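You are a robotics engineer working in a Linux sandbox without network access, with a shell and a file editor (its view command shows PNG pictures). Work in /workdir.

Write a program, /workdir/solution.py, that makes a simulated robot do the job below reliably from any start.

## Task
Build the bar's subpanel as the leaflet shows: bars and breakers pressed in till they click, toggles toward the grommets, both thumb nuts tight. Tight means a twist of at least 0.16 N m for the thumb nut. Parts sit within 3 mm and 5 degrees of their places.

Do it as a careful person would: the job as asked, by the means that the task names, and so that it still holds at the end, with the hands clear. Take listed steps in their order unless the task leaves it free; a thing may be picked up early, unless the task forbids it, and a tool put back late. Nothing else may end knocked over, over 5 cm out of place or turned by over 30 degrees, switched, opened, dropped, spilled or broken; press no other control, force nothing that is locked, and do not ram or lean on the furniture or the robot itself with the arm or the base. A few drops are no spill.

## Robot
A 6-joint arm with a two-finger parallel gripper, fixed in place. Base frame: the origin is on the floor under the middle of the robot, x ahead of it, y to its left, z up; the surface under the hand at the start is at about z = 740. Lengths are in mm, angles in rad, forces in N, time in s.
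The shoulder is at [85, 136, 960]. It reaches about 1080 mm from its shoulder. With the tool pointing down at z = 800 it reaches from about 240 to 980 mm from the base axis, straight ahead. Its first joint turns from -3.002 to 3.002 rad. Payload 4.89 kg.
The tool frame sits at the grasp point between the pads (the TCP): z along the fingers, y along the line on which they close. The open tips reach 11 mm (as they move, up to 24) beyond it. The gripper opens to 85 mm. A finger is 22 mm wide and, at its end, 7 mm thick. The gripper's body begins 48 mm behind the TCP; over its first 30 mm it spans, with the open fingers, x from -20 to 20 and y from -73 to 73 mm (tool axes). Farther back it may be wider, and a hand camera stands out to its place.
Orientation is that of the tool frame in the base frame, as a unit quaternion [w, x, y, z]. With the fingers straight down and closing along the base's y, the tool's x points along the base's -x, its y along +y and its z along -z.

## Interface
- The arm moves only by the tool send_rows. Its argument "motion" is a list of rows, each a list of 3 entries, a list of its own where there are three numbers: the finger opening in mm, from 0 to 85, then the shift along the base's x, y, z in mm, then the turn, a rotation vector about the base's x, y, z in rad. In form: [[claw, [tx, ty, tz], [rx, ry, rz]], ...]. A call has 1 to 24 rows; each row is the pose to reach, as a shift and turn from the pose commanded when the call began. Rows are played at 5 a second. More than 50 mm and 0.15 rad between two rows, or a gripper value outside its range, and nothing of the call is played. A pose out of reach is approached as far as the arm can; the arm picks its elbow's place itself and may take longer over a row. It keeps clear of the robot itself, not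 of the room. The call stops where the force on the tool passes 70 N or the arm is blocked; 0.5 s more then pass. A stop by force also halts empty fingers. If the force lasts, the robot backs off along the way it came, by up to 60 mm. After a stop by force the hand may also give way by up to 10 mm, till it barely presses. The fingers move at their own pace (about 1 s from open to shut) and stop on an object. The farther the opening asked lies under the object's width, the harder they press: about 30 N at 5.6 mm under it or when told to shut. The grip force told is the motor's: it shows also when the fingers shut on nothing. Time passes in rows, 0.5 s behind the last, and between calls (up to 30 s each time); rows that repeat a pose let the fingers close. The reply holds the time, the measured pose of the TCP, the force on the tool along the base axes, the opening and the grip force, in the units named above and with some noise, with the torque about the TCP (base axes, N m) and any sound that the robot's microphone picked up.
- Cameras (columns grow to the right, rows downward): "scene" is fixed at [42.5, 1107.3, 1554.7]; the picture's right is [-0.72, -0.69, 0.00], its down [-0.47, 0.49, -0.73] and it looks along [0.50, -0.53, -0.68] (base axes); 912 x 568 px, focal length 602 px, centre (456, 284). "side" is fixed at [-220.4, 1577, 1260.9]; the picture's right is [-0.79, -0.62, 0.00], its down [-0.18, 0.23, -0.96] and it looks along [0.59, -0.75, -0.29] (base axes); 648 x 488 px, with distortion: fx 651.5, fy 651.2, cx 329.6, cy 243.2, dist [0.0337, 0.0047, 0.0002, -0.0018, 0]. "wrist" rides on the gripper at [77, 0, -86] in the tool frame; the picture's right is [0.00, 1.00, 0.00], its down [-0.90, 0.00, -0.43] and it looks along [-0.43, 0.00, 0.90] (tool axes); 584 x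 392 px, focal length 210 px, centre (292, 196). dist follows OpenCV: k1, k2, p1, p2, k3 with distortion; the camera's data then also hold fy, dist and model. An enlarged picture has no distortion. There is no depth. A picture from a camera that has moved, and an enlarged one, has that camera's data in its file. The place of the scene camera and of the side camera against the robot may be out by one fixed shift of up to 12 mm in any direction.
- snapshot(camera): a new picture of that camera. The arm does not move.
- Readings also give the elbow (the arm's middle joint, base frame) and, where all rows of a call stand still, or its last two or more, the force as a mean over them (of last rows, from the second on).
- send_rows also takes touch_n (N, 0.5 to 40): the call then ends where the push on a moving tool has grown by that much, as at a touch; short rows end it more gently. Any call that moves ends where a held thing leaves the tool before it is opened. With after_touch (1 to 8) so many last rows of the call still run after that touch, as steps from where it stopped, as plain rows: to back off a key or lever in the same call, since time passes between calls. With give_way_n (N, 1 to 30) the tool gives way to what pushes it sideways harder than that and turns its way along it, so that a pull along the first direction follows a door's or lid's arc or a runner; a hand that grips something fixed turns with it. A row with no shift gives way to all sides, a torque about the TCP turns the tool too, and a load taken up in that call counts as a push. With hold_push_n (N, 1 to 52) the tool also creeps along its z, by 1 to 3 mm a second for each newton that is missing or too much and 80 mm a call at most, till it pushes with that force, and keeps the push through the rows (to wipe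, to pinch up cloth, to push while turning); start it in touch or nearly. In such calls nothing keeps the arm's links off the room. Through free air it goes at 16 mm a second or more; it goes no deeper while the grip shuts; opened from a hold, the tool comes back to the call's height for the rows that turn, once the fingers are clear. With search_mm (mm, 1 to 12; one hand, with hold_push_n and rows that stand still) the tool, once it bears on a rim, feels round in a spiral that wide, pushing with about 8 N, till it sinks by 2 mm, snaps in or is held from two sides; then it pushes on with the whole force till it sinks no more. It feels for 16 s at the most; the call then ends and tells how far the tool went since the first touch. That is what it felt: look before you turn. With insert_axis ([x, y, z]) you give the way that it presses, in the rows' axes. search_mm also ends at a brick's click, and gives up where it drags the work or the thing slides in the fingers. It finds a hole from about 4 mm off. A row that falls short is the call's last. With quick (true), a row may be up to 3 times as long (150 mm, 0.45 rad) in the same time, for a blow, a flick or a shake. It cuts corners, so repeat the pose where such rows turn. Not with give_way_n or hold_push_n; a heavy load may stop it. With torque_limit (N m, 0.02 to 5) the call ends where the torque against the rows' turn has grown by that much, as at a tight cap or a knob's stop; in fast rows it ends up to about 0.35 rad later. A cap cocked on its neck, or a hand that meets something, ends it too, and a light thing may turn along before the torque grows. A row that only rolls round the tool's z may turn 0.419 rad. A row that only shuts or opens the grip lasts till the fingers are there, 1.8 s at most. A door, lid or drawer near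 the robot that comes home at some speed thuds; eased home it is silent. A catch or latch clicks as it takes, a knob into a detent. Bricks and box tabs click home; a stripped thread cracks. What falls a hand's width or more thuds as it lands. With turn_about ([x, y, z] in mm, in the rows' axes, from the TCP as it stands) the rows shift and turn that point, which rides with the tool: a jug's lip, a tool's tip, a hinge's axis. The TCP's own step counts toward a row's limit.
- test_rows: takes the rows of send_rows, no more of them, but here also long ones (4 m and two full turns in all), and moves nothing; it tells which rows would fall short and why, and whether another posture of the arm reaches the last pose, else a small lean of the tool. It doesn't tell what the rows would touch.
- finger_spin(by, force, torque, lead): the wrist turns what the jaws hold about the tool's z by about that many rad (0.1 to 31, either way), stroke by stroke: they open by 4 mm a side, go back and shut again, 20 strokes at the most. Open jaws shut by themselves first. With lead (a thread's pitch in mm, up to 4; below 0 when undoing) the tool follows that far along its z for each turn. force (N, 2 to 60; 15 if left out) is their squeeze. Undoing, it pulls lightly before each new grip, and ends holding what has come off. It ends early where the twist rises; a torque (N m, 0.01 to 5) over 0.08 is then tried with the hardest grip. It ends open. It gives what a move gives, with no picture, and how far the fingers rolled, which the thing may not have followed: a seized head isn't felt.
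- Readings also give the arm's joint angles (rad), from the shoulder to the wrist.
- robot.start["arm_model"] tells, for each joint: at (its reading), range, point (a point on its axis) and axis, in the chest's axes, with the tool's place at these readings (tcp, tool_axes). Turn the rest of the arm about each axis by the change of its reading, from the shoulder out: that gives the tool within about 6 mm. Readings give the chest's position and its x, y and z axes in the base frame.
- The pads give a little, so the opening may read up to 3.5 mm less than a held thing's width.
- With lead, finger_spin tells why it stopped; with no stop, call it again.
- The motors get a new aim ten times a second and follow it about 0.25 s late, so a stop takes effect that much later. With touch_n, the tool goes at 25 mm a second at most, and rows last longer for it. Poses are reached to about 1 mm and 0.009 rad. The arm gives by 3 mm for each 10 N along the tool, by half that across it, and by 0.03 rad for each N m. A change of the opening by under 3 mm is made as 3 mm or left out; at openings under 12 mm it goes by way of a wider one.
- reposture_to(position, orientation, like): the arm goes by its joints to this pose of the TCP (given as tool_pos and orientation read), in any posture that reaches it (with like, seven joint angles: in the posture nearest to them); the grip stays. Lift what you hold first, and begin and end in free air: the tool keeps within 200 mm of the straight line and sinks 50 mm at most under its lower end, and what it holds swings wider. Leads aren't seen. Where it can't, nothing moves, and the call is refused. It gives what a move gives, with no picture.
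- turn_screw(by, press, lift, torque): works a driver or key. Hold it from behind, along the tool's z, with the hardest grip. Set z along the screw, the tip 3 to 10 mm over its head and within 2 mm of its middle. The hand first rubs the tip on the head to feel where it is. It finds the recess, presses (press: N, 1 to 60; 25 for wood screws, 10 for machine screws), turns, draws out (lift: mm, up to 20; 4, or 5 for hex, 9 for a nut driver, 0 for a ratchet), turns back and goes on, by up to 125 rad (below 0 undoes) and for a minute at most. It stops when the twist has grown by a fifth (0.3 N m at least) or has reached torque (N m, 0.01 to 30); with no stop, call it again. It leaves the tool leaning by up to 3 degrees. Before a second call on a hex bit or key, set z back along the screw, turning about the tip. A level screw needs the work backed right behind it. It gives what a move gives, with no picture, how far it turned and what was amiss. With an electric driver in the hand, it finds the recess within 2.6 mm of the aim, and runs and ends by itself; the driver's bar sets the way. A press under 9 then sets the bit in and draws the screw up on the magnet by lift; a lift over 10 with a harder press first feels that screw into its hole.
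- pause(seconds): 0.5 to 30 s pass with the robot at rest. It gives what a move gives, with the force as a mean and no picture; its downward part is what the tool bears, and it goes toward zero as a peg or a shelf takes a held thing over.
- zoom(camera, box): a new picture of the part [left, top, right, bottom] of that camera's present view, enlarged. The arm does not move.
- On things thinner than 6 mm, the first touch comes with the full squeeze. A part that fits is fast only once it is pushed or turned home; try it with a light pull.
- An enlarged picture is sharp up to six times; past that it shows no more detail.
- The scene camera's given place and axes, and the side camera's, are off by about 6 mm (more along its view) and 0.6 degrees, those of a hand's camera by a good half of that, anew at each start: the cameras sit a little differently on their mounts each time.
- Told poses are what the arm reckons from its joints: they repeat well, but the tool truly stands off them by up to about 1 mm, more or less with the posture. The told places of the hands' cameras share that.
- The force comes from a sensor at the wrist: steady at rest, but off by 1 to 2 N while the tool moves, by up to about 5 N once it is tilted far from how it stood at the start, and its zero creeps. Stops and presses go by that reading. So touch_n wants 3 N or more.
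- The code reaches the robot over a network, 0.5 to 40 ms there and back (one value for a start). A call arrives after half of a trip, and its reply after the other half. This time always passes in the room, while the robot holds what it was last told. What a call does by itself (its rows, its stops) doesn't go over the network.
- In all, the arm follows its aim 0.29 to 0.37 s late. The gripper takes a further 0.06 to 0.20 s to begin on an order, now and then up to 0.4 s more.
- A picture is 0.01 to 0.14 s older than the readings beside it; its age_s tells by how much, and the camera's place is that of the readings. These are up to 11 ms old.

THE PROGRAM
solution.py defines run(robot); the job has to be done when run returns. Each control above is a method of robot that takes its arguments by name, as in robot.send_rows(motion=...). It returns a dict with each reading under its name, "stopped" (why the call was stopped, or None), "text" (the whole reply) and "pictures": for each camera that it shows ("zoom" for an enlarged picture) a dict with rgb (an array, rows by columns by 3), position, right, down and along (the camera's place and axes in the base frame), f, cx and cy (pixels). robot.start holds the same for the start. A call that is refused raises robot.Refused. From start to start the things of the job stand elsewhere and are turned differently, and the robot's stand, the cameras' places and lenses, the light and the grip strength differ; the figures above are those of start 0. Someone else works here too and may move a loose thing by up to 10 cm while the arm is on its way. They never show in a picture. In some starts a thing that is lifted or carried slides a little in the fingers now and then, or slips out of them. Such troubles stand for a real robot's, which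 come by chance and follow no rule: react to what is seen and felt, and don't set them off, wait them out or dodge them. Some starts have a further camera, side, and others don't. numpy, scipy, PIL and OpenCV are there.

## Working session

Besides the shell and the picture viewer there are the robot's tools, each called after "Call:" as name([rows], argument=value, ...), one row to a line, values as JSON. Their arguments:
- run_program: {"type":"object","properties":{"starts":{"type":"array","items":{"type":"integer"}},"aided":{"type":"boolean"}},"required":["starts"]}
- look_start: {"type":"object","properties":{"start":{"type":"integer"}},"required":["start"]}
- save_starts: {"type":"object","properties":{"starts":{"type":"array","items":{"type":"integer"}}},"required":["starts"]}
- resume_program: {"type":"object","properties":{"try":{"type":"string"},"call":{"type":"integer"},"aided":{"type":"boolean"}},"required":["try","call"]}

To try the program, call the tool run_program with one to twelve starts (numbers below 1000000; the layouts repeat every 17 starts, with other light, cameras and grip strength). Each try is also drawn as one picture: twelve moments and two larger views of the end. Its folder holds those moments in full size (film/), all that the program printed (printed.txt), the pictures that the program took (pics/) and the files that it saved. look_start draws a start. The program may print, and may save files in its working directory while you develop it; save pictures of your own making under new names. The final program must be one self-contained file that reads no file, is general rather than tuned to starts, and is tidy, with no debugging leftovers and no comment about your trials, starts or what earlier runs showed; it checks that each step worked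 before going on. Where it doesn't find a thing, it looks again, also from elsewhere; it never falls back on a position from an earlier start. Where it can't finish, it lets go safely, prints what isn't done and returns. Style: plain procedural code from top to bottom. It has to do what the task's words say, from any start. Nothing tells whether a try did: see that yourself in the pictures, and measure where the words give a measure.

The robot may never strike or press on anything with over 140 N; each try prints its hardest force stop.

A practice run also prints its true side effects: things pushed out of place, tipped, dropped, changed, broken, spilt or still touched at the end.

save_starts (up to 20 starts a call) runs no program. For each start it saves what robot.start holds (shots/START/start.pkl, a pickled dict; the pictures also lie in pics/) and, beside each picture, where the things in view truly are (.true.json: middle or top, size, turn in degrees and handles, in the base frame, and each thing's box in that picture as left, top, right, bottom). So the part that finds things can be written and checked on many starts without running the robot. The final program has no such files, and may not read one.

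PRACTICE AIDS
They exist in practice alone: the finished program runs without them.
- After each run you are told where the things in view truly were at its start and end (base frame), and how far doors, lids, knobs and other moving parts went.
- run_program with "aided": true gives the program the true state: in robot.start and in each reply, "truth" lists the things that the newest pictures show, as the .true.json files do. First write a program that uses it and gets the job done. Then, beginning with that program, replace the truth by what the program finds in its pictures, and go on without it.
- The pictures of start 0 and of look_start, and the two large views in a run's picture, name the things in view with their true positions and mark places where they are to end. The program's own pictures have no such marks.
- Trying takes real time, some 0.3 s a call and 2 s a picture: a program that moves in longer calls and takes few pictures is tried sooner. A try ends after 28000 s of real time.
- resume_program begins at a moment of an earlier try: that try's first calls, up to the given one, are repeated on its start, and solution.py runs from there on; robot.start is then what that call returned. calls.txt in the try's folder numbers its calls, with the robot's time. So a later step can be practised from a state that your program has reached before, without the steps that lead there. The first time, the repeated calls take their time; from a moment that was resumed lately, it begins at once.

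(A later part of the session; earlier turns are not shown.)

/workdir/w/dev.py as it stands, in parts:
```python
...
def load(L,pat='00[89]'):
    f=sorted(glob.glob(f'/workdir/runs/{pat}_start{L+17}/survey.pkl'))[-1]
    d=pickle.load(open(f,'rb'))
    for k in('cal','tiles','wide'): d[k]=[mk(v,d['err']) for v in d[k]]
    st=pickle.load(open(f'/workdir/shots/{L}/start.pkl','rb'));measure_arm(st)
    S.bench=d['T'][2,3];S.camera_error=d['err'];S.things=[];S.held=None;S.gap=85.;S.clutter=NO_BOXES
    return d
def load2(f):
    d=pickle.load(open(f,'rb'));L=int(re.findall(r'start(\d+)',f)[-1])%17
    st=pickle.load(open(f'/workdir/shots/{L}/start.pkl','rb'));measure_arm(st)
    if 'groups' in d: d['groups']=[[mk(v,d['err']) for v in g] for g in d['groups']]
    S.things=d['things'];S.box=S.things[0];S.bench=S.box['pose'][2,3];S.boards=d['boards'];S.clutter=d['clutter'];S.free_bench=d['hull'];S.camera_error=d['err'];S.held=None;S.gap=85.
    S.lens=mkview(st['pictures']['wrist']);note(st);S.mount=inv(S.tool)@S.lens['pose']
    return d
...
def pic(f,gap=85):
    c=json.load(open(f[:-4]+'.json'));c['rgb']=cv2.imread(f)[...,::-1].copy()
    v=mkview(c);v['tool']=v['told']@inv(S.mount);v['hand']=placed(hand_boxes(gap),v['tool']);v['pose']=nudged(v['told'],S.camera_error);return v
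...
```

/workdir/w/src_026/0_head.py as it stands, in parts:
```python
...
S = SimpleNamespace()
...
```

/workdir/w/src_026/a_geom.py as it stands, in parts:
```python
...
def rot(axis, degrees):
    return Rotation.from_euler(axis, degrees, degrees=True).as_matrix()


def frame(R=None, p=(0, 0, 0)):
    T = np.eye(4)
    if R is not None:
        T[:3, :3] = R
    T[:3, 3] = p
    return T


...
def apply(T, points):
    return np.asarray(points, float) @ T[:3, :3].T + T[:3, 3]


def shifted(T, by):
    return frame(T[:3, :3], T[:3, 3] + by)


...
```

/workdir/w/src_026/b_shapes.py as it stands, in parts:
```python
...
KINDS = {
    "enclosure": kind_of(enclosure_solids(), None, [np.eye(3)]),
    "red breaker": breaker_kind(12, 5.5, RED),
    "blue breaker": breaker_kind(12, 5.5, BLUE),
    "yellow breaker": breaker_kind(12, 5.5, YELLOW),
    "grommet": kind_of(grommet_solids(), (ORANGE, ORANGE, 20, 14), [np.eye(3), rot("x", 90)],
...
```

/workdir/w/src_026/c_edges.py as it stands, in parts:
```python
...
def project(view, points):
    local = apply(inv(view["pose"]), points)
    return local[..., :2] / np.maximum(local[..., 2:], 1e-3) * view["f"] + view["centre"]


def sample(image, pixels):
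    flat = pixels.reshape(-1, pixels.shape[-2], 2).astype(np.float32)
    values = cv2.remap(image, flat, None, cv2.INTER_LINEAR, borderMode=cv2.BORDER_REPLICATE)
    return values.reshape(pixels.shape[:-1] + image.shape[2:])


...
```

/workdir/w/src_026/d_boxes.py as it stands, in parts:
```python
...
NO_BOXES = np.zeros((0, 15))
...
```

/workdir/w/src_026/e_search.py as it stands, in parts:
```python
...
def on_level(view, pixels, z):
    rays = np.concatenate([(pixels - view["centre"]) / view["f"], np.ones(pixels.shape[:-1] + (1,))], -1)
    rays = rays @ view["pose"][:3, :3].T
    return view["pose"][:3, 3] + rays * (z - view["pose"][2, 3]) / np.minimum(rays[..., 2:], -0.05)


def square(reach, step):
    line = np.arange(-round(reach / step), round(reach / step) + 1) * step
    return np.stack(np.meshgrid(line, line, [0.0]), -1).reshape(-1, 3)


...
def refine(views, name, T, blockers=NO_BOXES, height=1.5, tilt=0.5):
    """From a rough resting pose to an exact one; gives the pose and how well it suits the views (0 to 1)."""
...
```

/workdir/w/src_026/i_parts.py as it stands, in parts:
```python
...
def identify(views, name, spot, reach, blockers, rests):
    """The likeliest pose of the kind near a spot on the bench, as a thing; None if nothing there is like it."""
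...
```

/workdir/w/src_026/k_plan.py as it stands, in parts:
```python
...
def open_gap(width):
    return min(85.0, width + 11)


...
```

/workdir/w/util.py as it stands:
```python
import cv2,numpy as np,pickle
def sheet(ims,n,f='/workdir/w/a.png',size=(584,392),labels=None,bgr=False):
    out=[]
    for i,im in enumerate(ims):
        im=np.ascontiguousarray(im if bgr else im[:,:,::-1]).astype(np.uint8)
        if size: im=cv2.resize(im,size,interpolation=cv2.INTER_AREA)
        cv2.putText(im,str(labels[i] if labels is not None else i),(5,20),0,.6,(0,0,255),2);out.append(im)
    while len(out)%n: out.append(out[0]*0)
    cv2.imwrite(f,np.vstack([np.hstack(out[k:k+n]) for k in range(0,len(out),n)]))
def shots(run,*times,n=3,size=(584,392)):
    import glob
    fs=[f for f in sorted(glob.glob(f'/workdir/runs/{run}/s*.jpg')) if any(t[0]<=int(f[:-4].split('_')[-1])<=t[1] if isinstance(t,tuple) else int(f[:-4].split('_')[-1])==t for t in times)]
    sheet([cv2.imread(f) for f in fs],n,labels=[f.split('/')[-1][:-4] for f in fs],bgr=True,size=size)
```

Call:
run_program(starts=[141,142,143,144,145,146,147,148])

```text
start 141: the program ran to its end; ended at 1532 s after 701 calls; force stops 0; side effects: none; picture: runs/027_start141/film.png
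truly, at the start (base frame, mm): cable grommet middle [824.0, -303.0, 755.0], turned 27.0 degrees; cable grommet middle [629.0, -351.0, 755.0], turned 98.0 degrees; subpanel cover middle [974.0, -453.0, 762.0], turned 104.0 degrees; main breaker middle [461.0, -430.0, 765.0], turned 25.0 degrees; red breaker middle [359.0, -343.0, 752.0], turned -107.0 degrees; blue breaker middle [567.0, -586.0, 752.0], turned -153.0 degrees; yellow breaker middle [421.0, -671.0, 752.0], turned 143.0 degrees; blue breaker middle [719.0, -331.0, 774.0], turned 14.0 degrees; red breaker middle [437.0, -539.0, 774.0], turned -163.0 degrees; neutral bar middle [557.0, -411.0, 746.0], turned 76.0 degrees; ground bar middle [664.0, -397.0, 746.0], turned 172.0 degrees; thumb nut middle [785.0, -406.0, 751.0], turned -119.0 degrees; thumb nut middle [612.0, -305.0, 751.0], turned 177.0 degrees; yellow plug middle [187.0, -405.0, 746.0], turned -180.0 degrees; red plug middle [167.0, -575.0, 746.0], turned -180.0 degrees; black plug middle [267.0, -370.0, 746.0], turned -180.0 degrees
truly, at the end (base frame, mm): cable grommet middle [775.0, -437.0, 781.0], turned 1.0 degrees; cable grommet middle [675.0, -436.0, 781.0], turned 0.0 degrees; subpanel cover middle [725.0, -515.0, 806.0], turned -180.0 degrees; main breaker middle [789.0, -515.0, 786.0], turned -180.0 degrees; red breaker middle [649.0, -515.0, 786.0], turned -180.0 degrees; blue breaker middle [674.0, -515.0, 786.0], turned 180.0 degrees; yellow breaker middle [700.0, -515.0, 786.0], turned -180.0 degrees; blue breaker middle [725.0, -515.0, 786.0], turned 180.0 degrees; red breaker middle [750.0, -515.0, 786.0], turned 180.0 degrees; neutral bar middle [775.0, -575.0, 783.0], turned -180.0 degrees; ground bar middle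 [675.0, -575.0, 783.0], turned 0.0 degrees; thumb nut middle [827.0, -515.0, 815.0], turned -126.0 degrees; thumb nut middle [623.0, -515.0, 815.0], turned -143.0 degrees; subpanel leaflet middle [733.0, -750.0, 873.0], turned 180.0 degrees; cover rest middle [942.0, -439.0, 746.0], turned -171.0 degrees; green plug middle [277.0, -602.0, 746.0], turned 180.0 degrees
The subpanel is built.

start 142: the program ran to its end; ended at 1661 s after 773 calls; force stops 0; side effects: none; picture: runs/027_start142/film.png
truly, at the start (base frame, mm): cable grommet middle [706.0, -311.0, 755.0], turned -16.0 degrees; cable grommet middle [658.0, -410.0, 755.0], turned -135.0 degrees; subpanel cover middle [941.0, -433.0, 762.0], turned -100.0 degrees; main breaker middle [485.0, -341.0, 765.0], turned 110.0 degrees; red breaker middle [340.0, -701.0, 752.0], turned -93.0 degrees; blue breaker middle [475.0, -527.0, 752.0], turned -134.0 degrees; yellow breaker middle [353.0, -581.0, 752.0], turned -41.0 degrees; blue breaker middle [369.0, -487.0, 752.0], turned 41.0 degrees; red breaker middle [306.0, -338.0, 752.0], turned 158.0 degrees; neutral bar middle [570.0, -310.0, 746.0], turned -54.0 degrees; ground bar middle [771.0, -346.0, 746.0], turned 52.0 degrees; thumb nut middle [562.0, -396.0, 751.0], turned 8.0 degrees; thumb nut middle [393.0, -389.0, 751.0], turned 137.0 degrees; black plug middle [217.0, -370.0, 746.0], turned -180.0 degrees; yellow plug middle [137.0, -405.0, 746.0], turned -180.0 degrees; green plug middle [227.0, -602.0, 746.0], turned 180.0 degrees
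truly, at the end (base frame, mm): cable grommet middle [725.0, -437.0, 781.0], turned -180.0 degrees; cable grommet middle [625.0, -437.0, 781.0], turned 0.0 degrees; subpanel cover middle [675.0, -516.0, 806.0], turned 0.0 degrees; main breaker middle [739.0, -515.0, 786.0], turned -180.0 degrees; red breaker middle [700.0, -515.0, 786.0], turned 180.0 degrees; blue breaker middle [624.0, -515.0, 786.0], turned -180.0 degrees; yellow breaker middle [650.0, -515.0, 786.0], turned -180.0 degrees; blue breaker middle [675.0, -515.0, 786.0], turned 180.0 degrees; red breaker middle [599.0, -515.0, 786.0], turned 180.0 degrees; neutral bar middle [725.0, -575.0, 783.0], turned -180.0 degrees; ground bar middle [625.0, -575.0, 783.0], turned -180.0 degrees; thumb nut middle [777.0, -515.0, 815.0], turned 56.0 degrees; thumb nut middle [573.0, -515.0, 815.0], turned 25.0 degrees; subpanel leaflet middle [700.0, -702.0, 873.0], turned -176.0 degrees; green plug middle [227.0, -602.0, 746.0], turned 180.0 degrees; black plug middle [217.0, -370.0, 746.0], turned -180.0 degrees
The subpanel is built.

start 143: the program ran to its end; ended at 1804 s after 838 calls; force stops 0; side effects: none; picture: runs/027_start143/film.png
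truly, at the start (base frame, mm): cable grommet middle [425.0, 423.0, 755.0], turned -141.0 degrees; cable grommet middle [336.0, 408.0, 755.0], turned 25.0 degrees; subpanel cover middle [392.0, 864.0, 762.0], turned 176.0 degrees; main breaker middle [504.0, 275.0, 765.0], turned 38.0 degrees; red breaker middle [625.0, 482.0, 774.0], turned -4.0 degrees; blue breaker middle [378.0, 203.0, 752.0], turned 96.0 degrees; yellow breaker middle [535.0, 409.0, 774.0], turned 95.0 degrees; blue breaker middle [314.0, 617.0, 752.0], turned -21.0 degrees; red breaker middle [321.0, 316.0, 752.0], turned -88.0 degrees; neutral bar middle [409.0, 633.0, 746.0], turned 36.0 degrees; ground bar middle [367.0, 508.0, 746.0], turned 131.0 degrees; thumb nut middle [611.0, 333.0, 751.0], turned -171.0 degrees; thumb nut middle [409.0, 363.0, 751.0], turned 54.0 degrees; black plug middle [370.0, 117.0, 746.0], turned -90.0 degrees; green plug middle [602.0, 127.0, 746.0], turned -90.0 degrees; subpanel leaflet middle [749.0, 575.0, 873.0], turned -90.0 degrees
truly, at the end (base frame, mm): cable grommet middle [436.0, 624.0, 781.0], turned 90.0 degrees; cable grommet middle [437.0, 525.0, 781.0], turned -90.0 degrees; subpanel cover middle [515.0, 574.0, 806.0], turned -90.0 degrees; main breaker middle [515.0, 639.0, 786.0], turned -90.0 degrees; red breaker middle [515.0, 600.0, 786.0], turned -90.0 degrees; blue breaker middle [515.0, 524.0, 786.0], turned -89.0 degrees; yellow breaker middle [515.0, 550.0, 786.0], turned -90.0 degrees; blue breaker middle [515.0, 575.0, 786.0], turned -90.0 degrees; red breaker middle [515.0, 499.0, 786.0], turned -90.0 degrees; neutral bar middle [575.0, 625.0, 783.0], turned 90.0 degrees; ground bar middle [575.0, 525.0, 783.0], turned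 -90.0 degrees; thumb nut middle [515.0, 473.0, 815.0], turned -150.0 degrees; thumb nut middle [515.0, 677.0, 815.0], turned 1.0 degrees; subpanel leaflet middle [749.0, 575.0, 873.0], turned -90.0 degrees; green plug middle [602.0, 127.0, 746.0], turned -90.0 degrees; black plug middle [370.0, 117.0, 746.0], turned -90.0 degrees
Trying again: the main breaker is not where it was
Trying again: the red breaker slipped out of the fingers
Trying again: the grommet slipped out of the fingers
The subpanel is built.

start 144: the program ran to its end; ended at 2175 s after 986 calls; force stops 0; side effects: none; picture: runs/027_start144/film.png
truly, at the start (base frame, mm): cable grommet middle [748.0, 42.0, 755.0], turned 104.0 degrees; cable grommet middle [545.0, -146.0, 755.0], turned -136.0 degrees; subpanel cover middle [919.0, 123.0, 762.0], turned -43.0 degrees; main breaker middle [620.0, -181.0, 765.0], turned 131.0 degrees; red breaker middle [629.0, -404.0, 752.0], turned -133.0 degrees; blue breaker middle [653.0, -53.0, 752.0], turned -172.0 degrees; yellow breaker middle [757.0, -513.0, 752.0], turned 7.0 degrees; blue breaker middle [778.0, -30.0, 752.0], turned 164.0 degrees; red breaker middle [711.0, -311.0, 752.0], turned -178.0 degrees; neutral bar middle [577.0, -264.0, 746.0], turned -28.0 degrees; ground bar middle [699.0, 6.0, 746.0], turned -16.0 degrees; thumb nut middle [508.0, -201.0, 751.0], turned -118.0 degrees; thumb nut middle [534.0, -348.0, 751.0], turned -142.0 degrees; yellow plug middle [383.0, -472.0, 746.0], turned -135.0 degrees; black plug middle [415.0, -391.0, 746.0], turned -135.0 degrees; red plug middle [489.0, -607.0, 746.0], turned -135.0 degrees
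truly, at the end (base frame, mm): cable grommet middle [751.0, -150.0, 781.0], turned 45.0 degrees; cable grommet middle [822.0, -79.0, 781.0], turned 45.0 degrees; subpanel cover middle [842.0, -170.0, 806.0], turned 45.0 degrees; main breaker middle [886.0, -124.0, 786.0], turned -135.0 degrees; red breaker middle [788.0, -223.0, 786.0], turned -135.0 degrees; blue breaker middle [842.0, -169.0, 786.0], turned -135.0 degrees; yellow breaker middle [824.0, -187.0, 786.0], turned -135.0 degrees; blue breaker middle [806.0, -205.0, 786.0], turned -135.0 degrees; red breaker middle [859.0, -151.0, 786.0], turned -135.0 degrees; neutral bar middle [919.0, -176.0, 783.0], turned -135.0 degrees; ground bar middle [849.0, -247.0, 783.0], turned -135.0 degrees; thumb nut middle [769.0, -242.0, 815.0], turned -110.0 degrees; thumb nut middle [914.0, -97.0, 815.0], turned -62.0 degrees; subpanel leaflet middle [995.0, -302.0, 873.0], turned -127.0 degrees; green plug middle [586.0, -548.0, 746.0], turned -135.0 degrees; cover rest middle [898.0, 98.0, 746.0], turned -133.0 degrees
Trying again: the bar met something before it reached the bench
Trying again: the red breaker slipped out of the fingers
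Trying again: the fingers met something beside the part
Trying again: the red breaker slipped out of the fingers
Trying again: the grommet slipped out of the fingers
Trying again: the grommet slipped out of the fingers
The subpanel is built.

start 145: the program ran to its end; ended at 1838 s after 829 calls; force stops 0; side effects: none; picture: runs/027_start145/film.png
truly, at the start (base frame, mm): cable grommet middle [764.0, -124.0, 755.0], turned -42.0 degrees; cable grommet middle [973.0, -106.0, 755.0], turned 59.0 degrees; subpanel cover middle [1083.0, 186.0, 762.0], turned 114.0 degrees; main breaker middle [733.0, -30.0, 765.0], turned -167.0 degrees; red breaker middle [649.0, -93.0, 752.0], turned 27.0 degrees; blue breaker middle [764.0, -232.0, 752.0], turned 58.0 degrees; yellow breaker middle [596.0, -202.0, 752.0], turned 98.0 degrees; blue breaker middle [736.0, -357.0, 752.0], turned 138.0 degrees; red breaker middle [605.0, -27.0, 752.0], turned -30.0 degrees; neutral bar middle [781.0, 134.0, 746.0], turned 121.0 degrees; ground bar middle [670.0, 45.0, 746.0], turned 38.0 degrees; thumb nut middle [858.0, 154.0, 751.0], turned -44.0 degrees; thumb nut middle [669.0, -272.0, 751.0], turned 99.0 degrees; yellow plug middle [454.0, -331.0, 746.0], turned -135.0 degrees; black plug middle [486.0, -250.0, 746.0], turned -135.0 degrees; red plug middle [560.0, -465.0, 746.0], turned -135.0 degrees
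truly, at the end (base frame, mm): cable grommet middle [892.0, 63.0, 781.0], turned 45.0 degrees; cable grommet middle [821.0, -8.0, 781.0], turned 45.0 degrees; subpanel cover middle [912.0, -29.0, 806.0], turned 45.0 degrees; main breaker middle [957.0, 17.0, 786.0], turned -135.0 degrees; red breaker middle [858.0, -82.0, 786.0], turned -135.0 degrees; blue breaker middle [912.0, -28.0, 786.0], turned -135.0 degrees; yellow breaker middle [894.0, -46.0, 786.0], turned -135.0 degrees; blue breaker middle [876.0, -64.0, 786.0], turned -135.0 degrees; red breaker middle [930.0, -10.0, 786.0], turned -135.0 degrees; neutral bar middle [990.0, -35.0, 783.0], turned -135.0 degrees; ground bar middle [919.0, -106.0, 783.0], turned 45.0 degrees; thumb nut middle [840.0, -100.0, 815.0], turned 106.0 degrees; thumb nut middle [984.0, 44.0, 815.0], turned 11.0 degrees; subpanel leaflet middle [1049.0, -210.0, 873.0], turned -135.0 degrees; cover rest middle [1093.0, 142.0, 746.0], turned -153.0 degrees; green plug middle [657.0, -407.0, 746.0], turned -135.0 degrees
Trying again: the blue breaker slipped out of the fingers
Trying again: the thumb nut slipped out of the fingers
The subpanel is built.

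start 146: the program ran to its end; ended at 3372 s after 1752 calls; force stops 0; side effects: none; picture: runs/027_start146/film.png
truly, at the start (base frame, mm): cable grommet middle [834.0, -558.0, 755.0], turned -52.0 degrees; cable grommet middle [608.0, -321.0, 755.0], turned -164.0 degrees; subpanel cover middle [952.0, -470.0, 762.0], turned -86.0 degrees; main breaker middle [523.0, -362.0, 765.0], turned -38.0 degrees; red breaker middle [535.0, -466.0, 774.0], turned -3.0 degrees; blue breaker middle [355.0, -455.0, 752.0], turned 25.0 degrees; yellow breaker middle [463.0, -555.0, 752.0], turned -109.0 degrees; blue breaker middle [400.0, -726.0, 752.0], turned -81.0 degrees; red breaker middle [328.0, -340.0, 752.0], turned 146.0 degrees; neutral bar middle [420.0, -389.0, 746.0], turned -84.0 degrees; ground bar middle [635.0, -403.0, 746.0], turned -42.0 degrees; thumb nut middle [783.0, -308.0, 751.0], turned -73.0 degrees; thumb nut middle [751.0, -394.0, 751.0], turned 176.0 degrees
truly, at the end (base frame, mm): cable grommet middle [625.0, -437.0, 781.0], turned 1.0 degrees; cable grommet middle [725.0, -437.0, 781.0], turned 180.0 degrees; subpanel cover middle [675.0, -515.0, 806.0], turned 0.0 degrees; main breaker middle [739.0, -515.0, 786.0], turned 180.0 degrees; red breaker middle [599.0, -515.0, 786.0], turned -180.0 degrees; blue breaker middle [675.0, -515.0, 786.0], turned -180.0 degrees; yellow breaker middle [649.0, -515.0, 786.0], turned -180.0 degrees; blue breaker middle [624.0, -515.0, 786.0], turned -180.0 degrees; red breaker middle [700.0, -515.0, 786.0], turned -179.0 degrees; neutral bar middle [725.0, -575.0, 783.0], turned 180.0 degrees; ground bar middle [625.0, -575.0, 783.0], turned -180.0 degrees; thumb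 nut middle [777.0, -515.0, 815.0], turned -34.0 degrees; thumb nut middle [573.0, -515.0, 815.0], turned 168.0 degrees; subpanel leaflet middle [700.0, -741.0, 873.0], turned -177.0 degrees; green plug middle [227.0, -602.0, 746.0], turned 180.0 degrees; cover rest middle [952.0, -470.0, 746.0], turned -176.0 degrees
Trying again: the red breaker does not go in
Trying again: the red breaker does not go in
Trying again: the red breaker does not go in
Trying again: the red breaker does not go in
Trying again: the red breaker does not go in
Trying again: the red breaker does not go in
Trying again: the red breaker does not go in
Trying again: the red breaker slipped out of the fingers
Trying again: the red breaker slipped out of the fingers
Trying again: the red breaker slipped out of the fingers
Trying again: the blue breaker slipped out of the fingers
Trying again: the yellow breaker slipped out of the fingers
Trying again: the thumb nut slipped out of the fingers
The subpanel is built.

start 147: the program ran to its end; ended at 1956 s after 851 calls; force stops 0; side effects: none; picture: runs/027_start147/film.png
truly, at the start (base frame, mm): cable grommet middle [760.0, -342.0, 755.0], turned -156.0 degrees; cable grommet middle [766.0, -467.0, 755.0], turned 15.0 degrees; subpanel cover middle [896.0, -409.0, 762.0], turned -82.0 degrees; main breaker middle [392.0, -316.0, 765.0], turned -2.0 degrees; red breaker middle [369.0, -510.0, 752.0], turned 121.0 degrees; blue breaker middle [264.0, -541.0, 752.0], turned -171.0 degrees; yellow breaker middle [287.0, -342.0, 752.0], turned -164.0 degrees; blue breaker middle [451.0, -406.0, 752.0], turned -50.0 degrees; red breaker middle [332.0, -655.0, 752.0], turned -58.0 degrees; neutral bar middle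 [541.0, -341.0, 746.0], turned -75.0 degrees; ground bar middle [688.0, -315.0, 746.0], turned -179.0 degrees; thumb nut middle [491.0, -592.0, 750.0], turned -89.0 degrees; thumb nut middle [708.0, -379.0, 751.0], turned 64.0 degrees; black plug middle [167.0, -370.0, 746.0], turned -180.0 degrees; yellow plug middle [87.0, -405.0, 746.0], turned -180.0 degrees
truly, at the end (base frame, mm): cable grommet middle [575.0, -436.0, 781.0], turned 0.0 degrees; cable grommet middle [676.0, -437.0, 781.0], turned 0.0 degrees; subpanel cover middle [625.0, -515.0, 806.0], turned 0.0 degrees; main breaker middle [688.0, -515.0, 786.0], turned 180.0 degrees; red breaker middle [650.0, -515.0, 786.0], turned 180.0 degrees; blue breaker middle [574.0, -515.0, 786.0], turned -180.0 degrees; yellow breaker middle [600.0, -515.0, 786.0], turned 180.0 degrees; blue breaker middle [625.0, -515.0, 786.0], turned 180.0 degrees; red breaker middle [549.0, -515.0, 786.0], turned 180.0 degrees; neutral bar middle [675.0, -575.0, 783.0], turned 0.0 degrees; ground bar middle [575.0, -575.0, 783.0], turned 0.0 degrees; thumb nut middle [727.0, -515.0, 815.0], turned 9.0 degrees; thumb nut middle [523.0, -515.0, 815.0], turned -21.0 degrees; subpanel leaflet middle [651.0, -737.0, 873.0], turned 180.0 degrees; green plug middle [177.0, -602.0, 746.0], turned 180.0 degrees; black plug middle [167.0, -370.0, 746.0], turned -180.0 degrees
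Trying again: the fingers missed the red breaker
Trying again: the red breaker slipped out of the fingers
Trying again: the red breaker slipped out of the fingers
Trying again: the red breaker slipped out of the fingers
The subpanel is built.

start 148: the program ran to its end; ended at 2094 s after 928 calls; force stops 0; side effects: none; picture: runs/027_start148/film.png
truly, at the start (base frame, mm): cable grommet middle [701.0, -398.0, 755.0], turned 46.0 degrees; cable grommet middle [710.0, -237.0, 755.0], turned -158.0 degrees; subpanel cover middle [419.0, -556.0, 762.0], turned 127.0 degrees; main breaker middle [805.0, -335.0, 765.0], turned -104.0 degrees; red breaker middle [927.0, -142.0, 752.0], turned 162.0 degrees; blue breaker middle [641.0, -175.0, 752.0], turned -105.0 degrees; yellow breaker middle [788.0, -29.0, 752.0], turned -12.0 degrees; blue breaker middle [786.0, -178.0, 752.0], turned 120.0 degrees; red breaker middle [688.0, -107.0, 752.0], turned -136.0 degrees; neutral bar middle [864.0, -229.0, 746.0], turned 67.0 degrees; ground bar middle [750.0, -381.0, 746.0], turned 120.0 degrees; thumb nut middle [710.0, -474.0, 751.0], turned -107.0 degrees; thumb nut middle [435.0, -383.0, 751.0], turned -11.0 degrees; subpanel leaflet middle [408.0, -160.0, 873.0], turned 45.0 degrees
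truly, at the end (base frame, mm): cable grommet middle [593.0, -417.0, 781.0], turned -135.0 degrees; cable grommet middle [664.0, -346.0, 781.0], turned 45.0 degrees; subpanel cover middle [572.0, -325.0, 806.0], turned -135.0 degrees; main breaker middle [528.0, -370.0, 786.0], turned 45.0 degrees; red breaker middle [555.0, -343.0, 786.0], turned 45.0 degrees; blue breaker middle [609.0, -289.0, 786.0], turned 45.0 degrees; yellow breaker middle [591.0, -307.0, 786.0], turned 45.0 degrees; blue breaker middle [573.0, -325.0, 786.0], turned 45.0 degrees; red breaker middle [627.0, -271.0, 786.0], turned 45.0 degrees; neutral bar middle [495.0, -318.0, 783.0], turned 45.0 degrees; ground bar middle [566.0, -247.0, 783.0], turned 45.0 degrees; thumb nut middle [501.0, -397.0, 815.0], turned -173.0 degrees; thumb nut middle [645.0, -253.0, 815.0], turned 129.0 degrees; subpanel leaflet middle [408.0, -160.0, 873.0], turned 45.0 degrees; green plug middle [828.0, 53.0, 746.0], turned 45.0 degrees; cover rest middle [419.0, -556.0, 746.0], turned 37.0 degrees
Trying again: the main breaker slipped out of the fingers
Trying again: the red breaker slipped out of the fingers
The subpanel is built.
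```

```bash
cd /workdir; cat runs/027_start146/printed.txt | head -20; ls runs/027_start146; awk '$4=="zoom"{printf "%s:%d ",$1,$2}' runs/027_start146/calls.txt | fold -w 200 | head -30
```

```text
Trying again: the red breaker does not go in
Trying again: the red breaker does not go in
Trying again: the red breaker does not go in
Trying again: the red breaker does not go in
Trying again: the red breaker does not go in
Trying again: the red breaker does not go in
Trying again: the red breaker does not go in
Trying again: the red breaker slipped out of the fingers
Trying again: the red breaker slipped out of the fingers
Trying again: the red breaker slipped out of the fingers
Trying again: the blue breaker slipped out of the fingers
Trying again: the yellow breaker slipped out of the fingers
Trying again: the thumb nut slipped out of the fingers
The subpanel is built.
calls.txt
film
film.png
pics
printed.txt
solution.py
3:4 4:5 6:10 8:15 12:28 14:33 16:38 17:38 19:40 21:41 23:43 24:43 26:44 28:45 30:47 31:47 33:49 35:50 37:52 38:52 40:53 42:55 44:57 45:57 47:58 49:59 51:62 52:62 54:63 56:64 58:67 59:67 61:68 63:70 65
:72 66:72 68:73 70:75 72:77 73:77 75:78 77:79 79:81 80:81 82:83 84:84 86:112 88:114 91:121 93:126 95:131 98:138 101:146 111:167 119:181 126:195 129:198 141:216 152:234 155:238 157:247 164:260 172:274 
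180:290 188:306 196:323 204:337 212:356 215:359 227:377 237:394 240:398 242:404 249:419 257:433 264:445 267:450 278:468 281:474 284:481 291:492 294:498 298:503 303:509 308:517 313:524 318:531 323:538 
328:545 333:552 338:559 343:566 348:573 353:580 358:587 363:595 368:602 373:609 378:615 384:631 393:649 395:652 398:659 401:669 410:688 413:694 418:700 423:707 428:714 433:721 438:728 443:735 448:742 
453:748 458:755 463:762 468:769 473:776 478:783 483:790 488:797 493:804 498:811 504:823 512:838 514:842 517:849 519:854 528:869 531:875 536:881 541:888 546:895 551:902 556:909 561:916 566:923 571:930 
576:937 581:945 586:952 591:959 596:966 601:973 606:980 611:987 616:994 622:1006 630:1022 632:1026 635:1033 637:1037 645:1051 648:1057 653:1063 658:1070 663:1078 668:1085 673:1092 678:1099 683:1106 68
8:1113 693:1121 698:1128 703:1135 708:1142 713:1149 718:1156 723:1163 728:1170 733:1178 738:1187 747:1207 749:1210 752:1217 755:1224 763:1237 766:1243 771:1249 776:1256 781:1263 786:1271 791:1278 796:
1285 801:1292 806:1299 811:1306 816:1314 821:1321 826:1328 831:1335 836:1343 841:1350 846:1357 851:1364 856:1373 864:1391 866:1394 869:1401 872:1410 882:1424 885:1430 890:1435 895:1443 900:1450 905:14
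57 910:1464 915:1471 920:1479 925:1487 930:1496 935:1504 940:1513 945:1521 950:1528 955:1537 960:1544 965:1551 970:1560 975:1570 983:1587 985:1591 988:1598 991:1606 998:1618 1001:1624 1006:1630 1011:1
637 1016:1645 1021:1652 1026:1659 1031:1666 1036:1673 1041:1681 1046:1688 1051:1695 1056:1702 1061:1709 1066:1717 1071:1724 1076:1731 1081:1738 1086:1745 1091:1754 1099:1771 1101:1774 1104:1781 1107:1
789 1117:1806 1119:1810 1122:1816 1126:1824 1128:1828 1130:1833 1134:1846 1137:1882 1145:1898 1153:1913 1163:1934 1165:1939 1169:1952 1171:1963 1180:1977 1182:1982 1186:1995 1189:2005 1197:2023 1206:2
043 1213:2057 1221:2071 1231:2087 1234:2091 1245:2108 1248:2115 1251:2122 1262:2144 1264:2149 1268:2162 1270:2170 1279:2187 1287:2201 1296:2222 1299:2227 1310:2244 1313:2251 1315:2256 1322:2271 1330:2
285 1340:2299 1342:2304 1346:2317 1348:2326 1356:2338 1359:2343 1370:2360 1373:2367 1375:2372 1383:2387 1391:2401 1398:2415 1406:2430 1415:2443 1418:2448 1429:2465 1432:2471 1435:2482 1443:2498 1451:2
514 1458:2525 1461:2529 1470:2544 1473:2551 1476:2558 1483:2570 1486:2573 1498:2593 1501:2600 1503:2608 1510:2621 1518:2634 1526:2649 1529:2652 1534:2658 1539:2664 1544:2671 1556:2693 1559:2700 1561:2
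705 1568:2718 1571:2721 1579:2734 1582:2742 1585:2754 1595:2772 1597:2777 1601:2790 1605:2806 1613:2824 1621:2840 1631:2856 1634:2858 1642:2869 1665:3071 1668:3076 1670:3084 1679:3100 1687:3117 1698:3
137 1706:3152 1713:3164 1716:3166 1721:3172 1727:3181 1750:3368 
```

View /workdir/runs/027_start146/film.png

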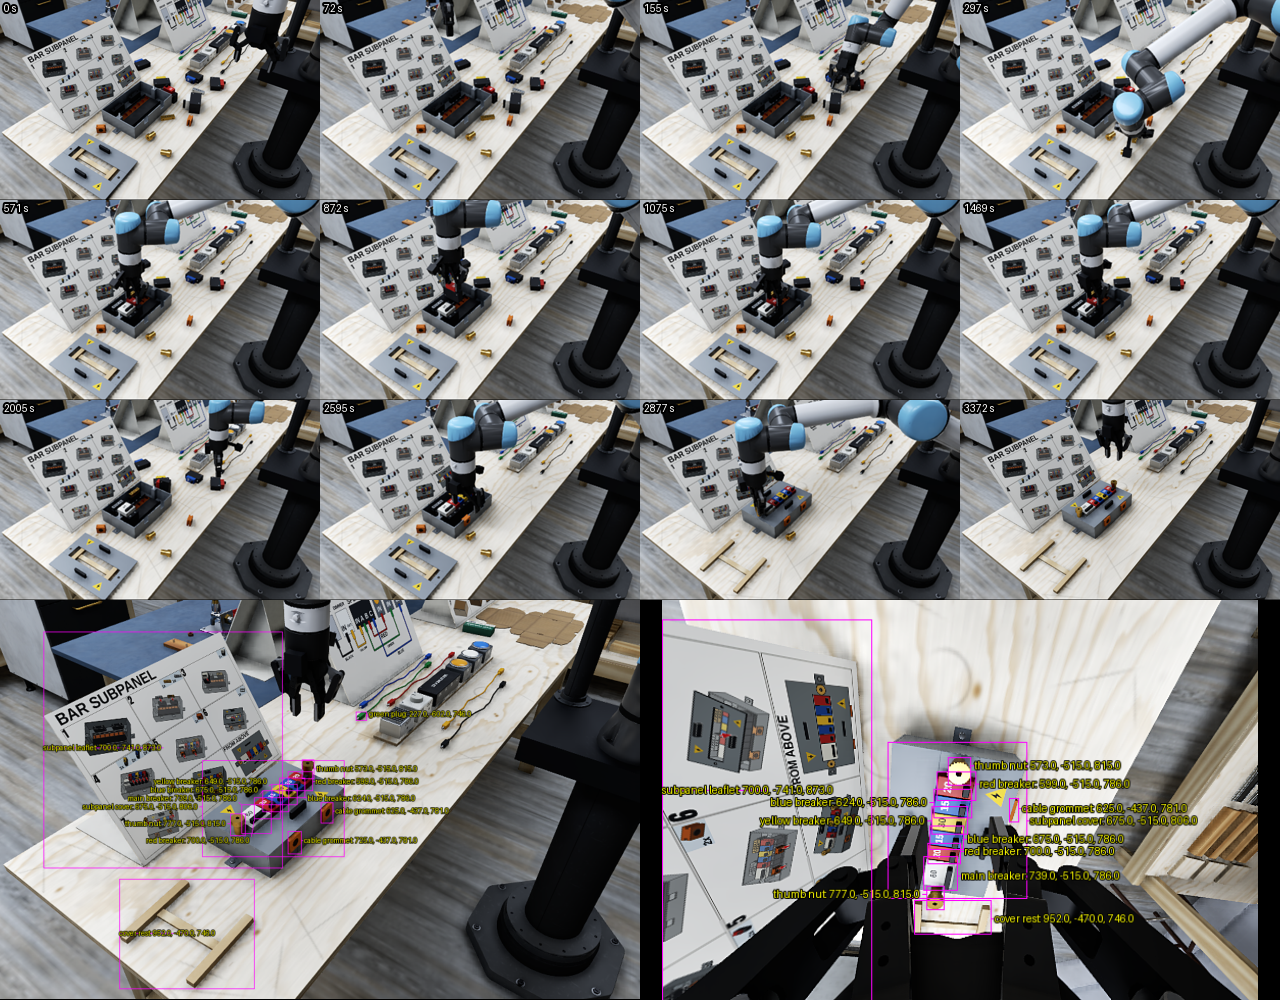

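```bash
cd /workdir/w; cat > t41.py <<'EOF'
from util import *
import sys,json,glob
run=sys.argv[1];ns=[int(a) for a in sys.argv[2:]]
ims=[];lab=[]
for n in ns:
    f=glob.glob(f'/workdir/runs/{run}/pics/{n:03d}_zoom.png')
    if not f: print('no',n);continue
    c=json.load(open(f[0][:-4]+'.json'));print(n,np.round(c['position'],1),np.round(c['along'],3),np.round(c['right'],3))
    ims.append(cv2.imread(f[0]));lab.append(n)
sheet(ims,3,labels=lab,bgr=True)
EOF
ls ../runs/027_start146/pics | grep zoom.png | tr '\n' ' ' | cut -c1-600; echo; python3 t41.py 027_start146 284 291 294 298 303 373 410 413 418
```

```text
003_zoom.png 004_zoom.png 007_zoom.png 010_zoom.png 016_zoom.png 019_zoom.png 022_zoom.png 023_zoom.png 025_zoom.png 027_zoom.png 029_zoom.png 030_zoom.png 033_zoom.png 035_zoom.png 037_zoom.png 038_zoom.png 040_zoom.png 043_zoom.png 045_zoom.png 046_zoom.png 048_zoom.png 050_zoom.png 053_zoom.png 054_zoom.png 056_zoom.png 058_zoom.png 061_zoom.png 062_zoom.png 064_zoom.png 066_zoom.png 069_zoom.png 070_zoom.png 072_zoom.png 074_zoom.png 077_zoom.png 078_zoom.png 080_zoom.png 082_zoom.png 084_zoom.png 085_zoom.png 088_zoom.png 090_zoom.png 092_zoom.png 093_zoom.png 095_zoom.png 098_zoom.png 10

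no 284
no 291
no 294
no 298
303 [ 660.7 -517.   981.3] [ 0.433  0.006 -0.902] [-0.006  1.     0.004]
no 373
no 410
413 [ 772.8 -515.1  926.4] [-0.421  0.001 -0.907] [ 0.001 -1.    -0.002]
418 [ 773.6 -514.7  926. ] [-0.425 -0.002 -0.905] [ 0.006 -1.    -0.001]
```

View /workdir/w/a.png

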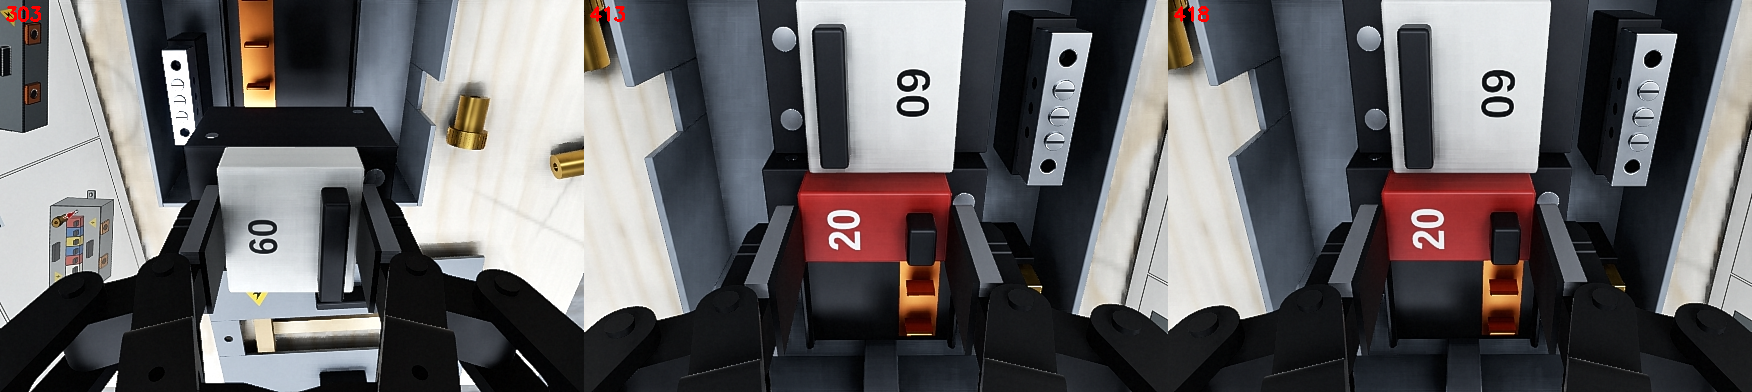

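```bash
cd /workdir/w; cat t31.py | head -30; cat > t42.py <<'EOF'
from dev import *
def zooms(run):
    ts=[float(l.split()[1]) for l in open(f'/workdir/runs/{run}/calls.txt') if 'zoom' in l]
    fs=sorted(glob.glob(f'/workdir/runs/{run}/pics/*_zoom.png'),key=lambda f:int(os.path.basename(f).split('_')[0]))
    print(run,len(ts),len(fs));return list(zip(ts,fs))
def toggle_contrast(view,T):
    g=square(2,1)
    a,b=(sample(view['tone'],project(view,apply(T,g+[0,y,66]))).max(1).mean() for y in(-13,13))
    return b-a
for run in sys.argv[1:]:
    load2(f'/workdir/runs/{run}/state.pkl');S.camera_shift=pickle.load(open(f'/workdir/runs/{run}/state.pkl','rb'))['shift'];Z=zooms(run)
    out=[]
    for l in open(f'/workdir/runs/{run}/log.txt'):
        w=l.split()
        if len(w)>3 and w[1]=='take' and w[3]=='breaker':
            t=float(w[0][:-1]);name=w[2]+' breaker';f=min(Z,key=lambda z:abs(z[0]-t))[1]
            v=pic(f,open_gap(float(w[4])));v['pose']=shifted(v['pose'],-S.camera_shift)
            c=on_level(v,np.array([292.,196]),S.bench+22);c[2]=S.bench
            th=identify([v],name,c,16,NO_BOXES,KINDS[name]['usual'])
            if not th or th['quality']<float(w[5])-.15: out.append(f'{t:.0f}?');continue
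            T=th['pose'];q=[refine([v],name,T@frame(rot('z',a)),height=.6)[1] for a in(0,180)]
            out.append(f"{w[2][:3]}{'U' if T[2,2]>.9 else 'L'} {q[0]:.2f}/{q[1]:.2f}")
    print('  ',' | '.join(out),flush=True)
EOF
time OMP_NUM_THREADS=1 timeout 550 python3 t42.py 026_start133 026_start134 026_start136 026_start137 026_start140 025_start124
```

```text
from dev import *
import dev
BARE=KINDS['enclosure']['solids'].copy()
out=[]
dev.say=lambda *w: out.append(w)
for run in sys.argv[1:]:
    L=open_run(run);KINDS['enclosure']['solids']=BARE.copy();S.things=[S.box];step=0;n=0
    for i,w in enumerate(L):
        if w[1]=='take': n=0
        if w[1]=='SECURE':
            name,place=STEPS[step];step+=1
            if KINDS[name]['clicks']: KINDS['enclosure']['solids']=np.vstack([KINDS['enclosure']['solids'],KINDS[name]['solids']+[*place,0,0,0,0,0]])
        if w[1]=='shut': gap=float(w[2])
        if w[1]=='held' and L[i+1][1]=='box' and step<13:
            name,place=STEPS[step];n+=1;v=raw_of(run,int(w[0][:-1]),0,gap);S.tool=v['tool']
            if n==1:
                S.held=dict(kind=name,pose=None);S.held['in hand']=inv(S.tool)@S.box['pose']@frame(None,np.add(place,[0,0,KINDS[name]['hover']]))
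            try: measure_held(v,n==1)
            except Trouble as e: print(e)
            o=out[-1]
            print(run[4:],w[0],name[:8],n,'old',w[2],' '.join(w[3:9]),'new %.2f'%o[1],o[2],'vis %.2f'%o[3],flush=True)
026_start133 162 162
   maiL 0.77/0.59 | maiU 0.77/0.61 | redL 0.86/0.71 | redU 0.84/0.71 | bluU 0.81/0.67 | yelL 0.86/0.72 | yelU 0.84/0.72 | bluL 0.85/0.68 | bluU 0.84/0.71 | bluU 0.82/0.69 | redL 0.87/0.71 | redU 0.84/0.71
026_start134 144 144
   maiL 0.76/0.60 | maiU 0.80/0.63 | redU 0.82/0.70 | bluL 0.87/0.71 | bluU 0.84/0.69 | yelL 0.88/0.74 | yelU 0.86/0.71 | bluL 0.88/0.77 | bluL 0.87/0.74 | bluU 0.84/0.72 | redL 0.89/0.69 | redU 0.86/0.71
026_start136 162 162
   yelL 0.90/0.79 | maiL 0.89/0.73 | maiU 0.83/0.66 | redL 0.78/0.65 | redU 0.85/0.71 | bluL 0.82/0.68 | bluU 0.86/0.74 | yelL 0.85/0.75 | yelL 0.89/0.70 | yelU 0.85/0.72 | bluL 0.86/0.71 | bluL 0.88/0.69 | bluU 0.86/0.71 | redL 0.85/0.67 | redU 0.84/0.70
026_start137 145 145
   maiL 0.71/0.57 | maiU 0.76/0.61 | redL 0.90/0.71 | redU 0.84/0.71 | bluU 0.84/0.72 | yelL 0.86/0.72 | yelU 0.83/0.72 | bluL 0.86/0.67 | bluU 0.83/0.71 | redL 0.60/0.74 | redU 0.83/0.71
026_start140 150 150
   maiL 0.80/0.67 | maiL 0.86/0.66 | maiU 0.83/0.66 | redL 0.88/0.74 | redU 0.86/0.73 | bluL 0.90/0.71 | bluU 0.86/0.74 | yelL 0.85/0.74 | yelU 0.87/0.73 | bluL 0.90/0.70 | bluU 0.85/0.70 | redL 0.88/0.69 | redU 0.87/0.74
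025_start124 194 194
   maiL 0.80/0.63 | maiL 0.71/0.53 | maiU 0.78/0.62 | redU 0.82/0.70 | bluU 0.84/0.71 | yelL 0.86/0.73 | yelU 0.82/0.70 | yelU 0.82/0.72 | bluL 0.70/0.56 | bluU 0.83/0.73 | bluU 0.81/0.68 | redL 0.89/0.69 | redU 0.81/0.69
peak MB 142 cpu 16
real	0m16.296s
user	0m15.533s
sys	0m0.466s
```

```bash
cd /workdir; for s in 143 144 145 146 147 148; do echo -n "$s: "; awk '$4=="pause"{printf "%s:%d ",$1,$2}' runs/027_start$s/calls.txt; echo; done; for d in runs/02[456]_*; do echo -n "$(basename $d):$(grep -c pause $d/calls.txt) "; done; cat > w/t41.py <<'EOF'
from util import *
import sys,json,glob,os
def zooms(run):
    ts=[float(l.split()[1]) for l in open(f'/workdir/runs/{run}/calls.txt') if 'zoom' in l]
    fs=sorted(glob.glob(f'/workdir/runs/{run}/pics/*_zoom.png'),key=lambda f:int(os.path.basename(f).split('_')[0]))
    return list(zip(ts,fs))
if __name__=='__main__':
  ims=[];lab=[]
  for run in sys.argv[1:]:
    Z=zooms(run)
    for t in [float(l.split()[1]) for l in open(f'/workdir/runs/{run}/calls.txt') if 'pause' in l]:
        k=max(i for i,z in enumerate(Z) if z[0]<=t)
        for z in Z[k-1:k+2]: ims.append(cv2.imread(z[1]));lab.append(f'{run[-3:]} {z[0]:.0f} (slip {t:.0f})')
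  sheet(ims,6,labels=lab,bgr=True,size=(292,196))
EOF
cd w; python3 t41.py 027_start144 027_start146 027_start147
```

```text
143: 321:582 630:1119 
144: 315:554 580:1059 701:1320 756:1442 
145: 430:751 652:1160 
146: 1114:1802 1160:1929 1177:1974 1259:2138 1337:2296 1591:2764 
147: 286:509 530:1006 550:1060 
148: 264:474 343:648 
024_start118:4 024_start120:0 024_start121:2 024_start123:0 024_start125:2 024_start126:0 024_start127:2 024_start128:0 025_start119:0 025_start122:1 025_start124:4 025_start126:0 025_start129:0 025_start130:0 025_start131:2 025_start132:0 026_start133:2 026_start134:0 026_start135:0 026_start136:1 026_start137:0 026_start138:0 026_start139:0 026_start140:0 
```

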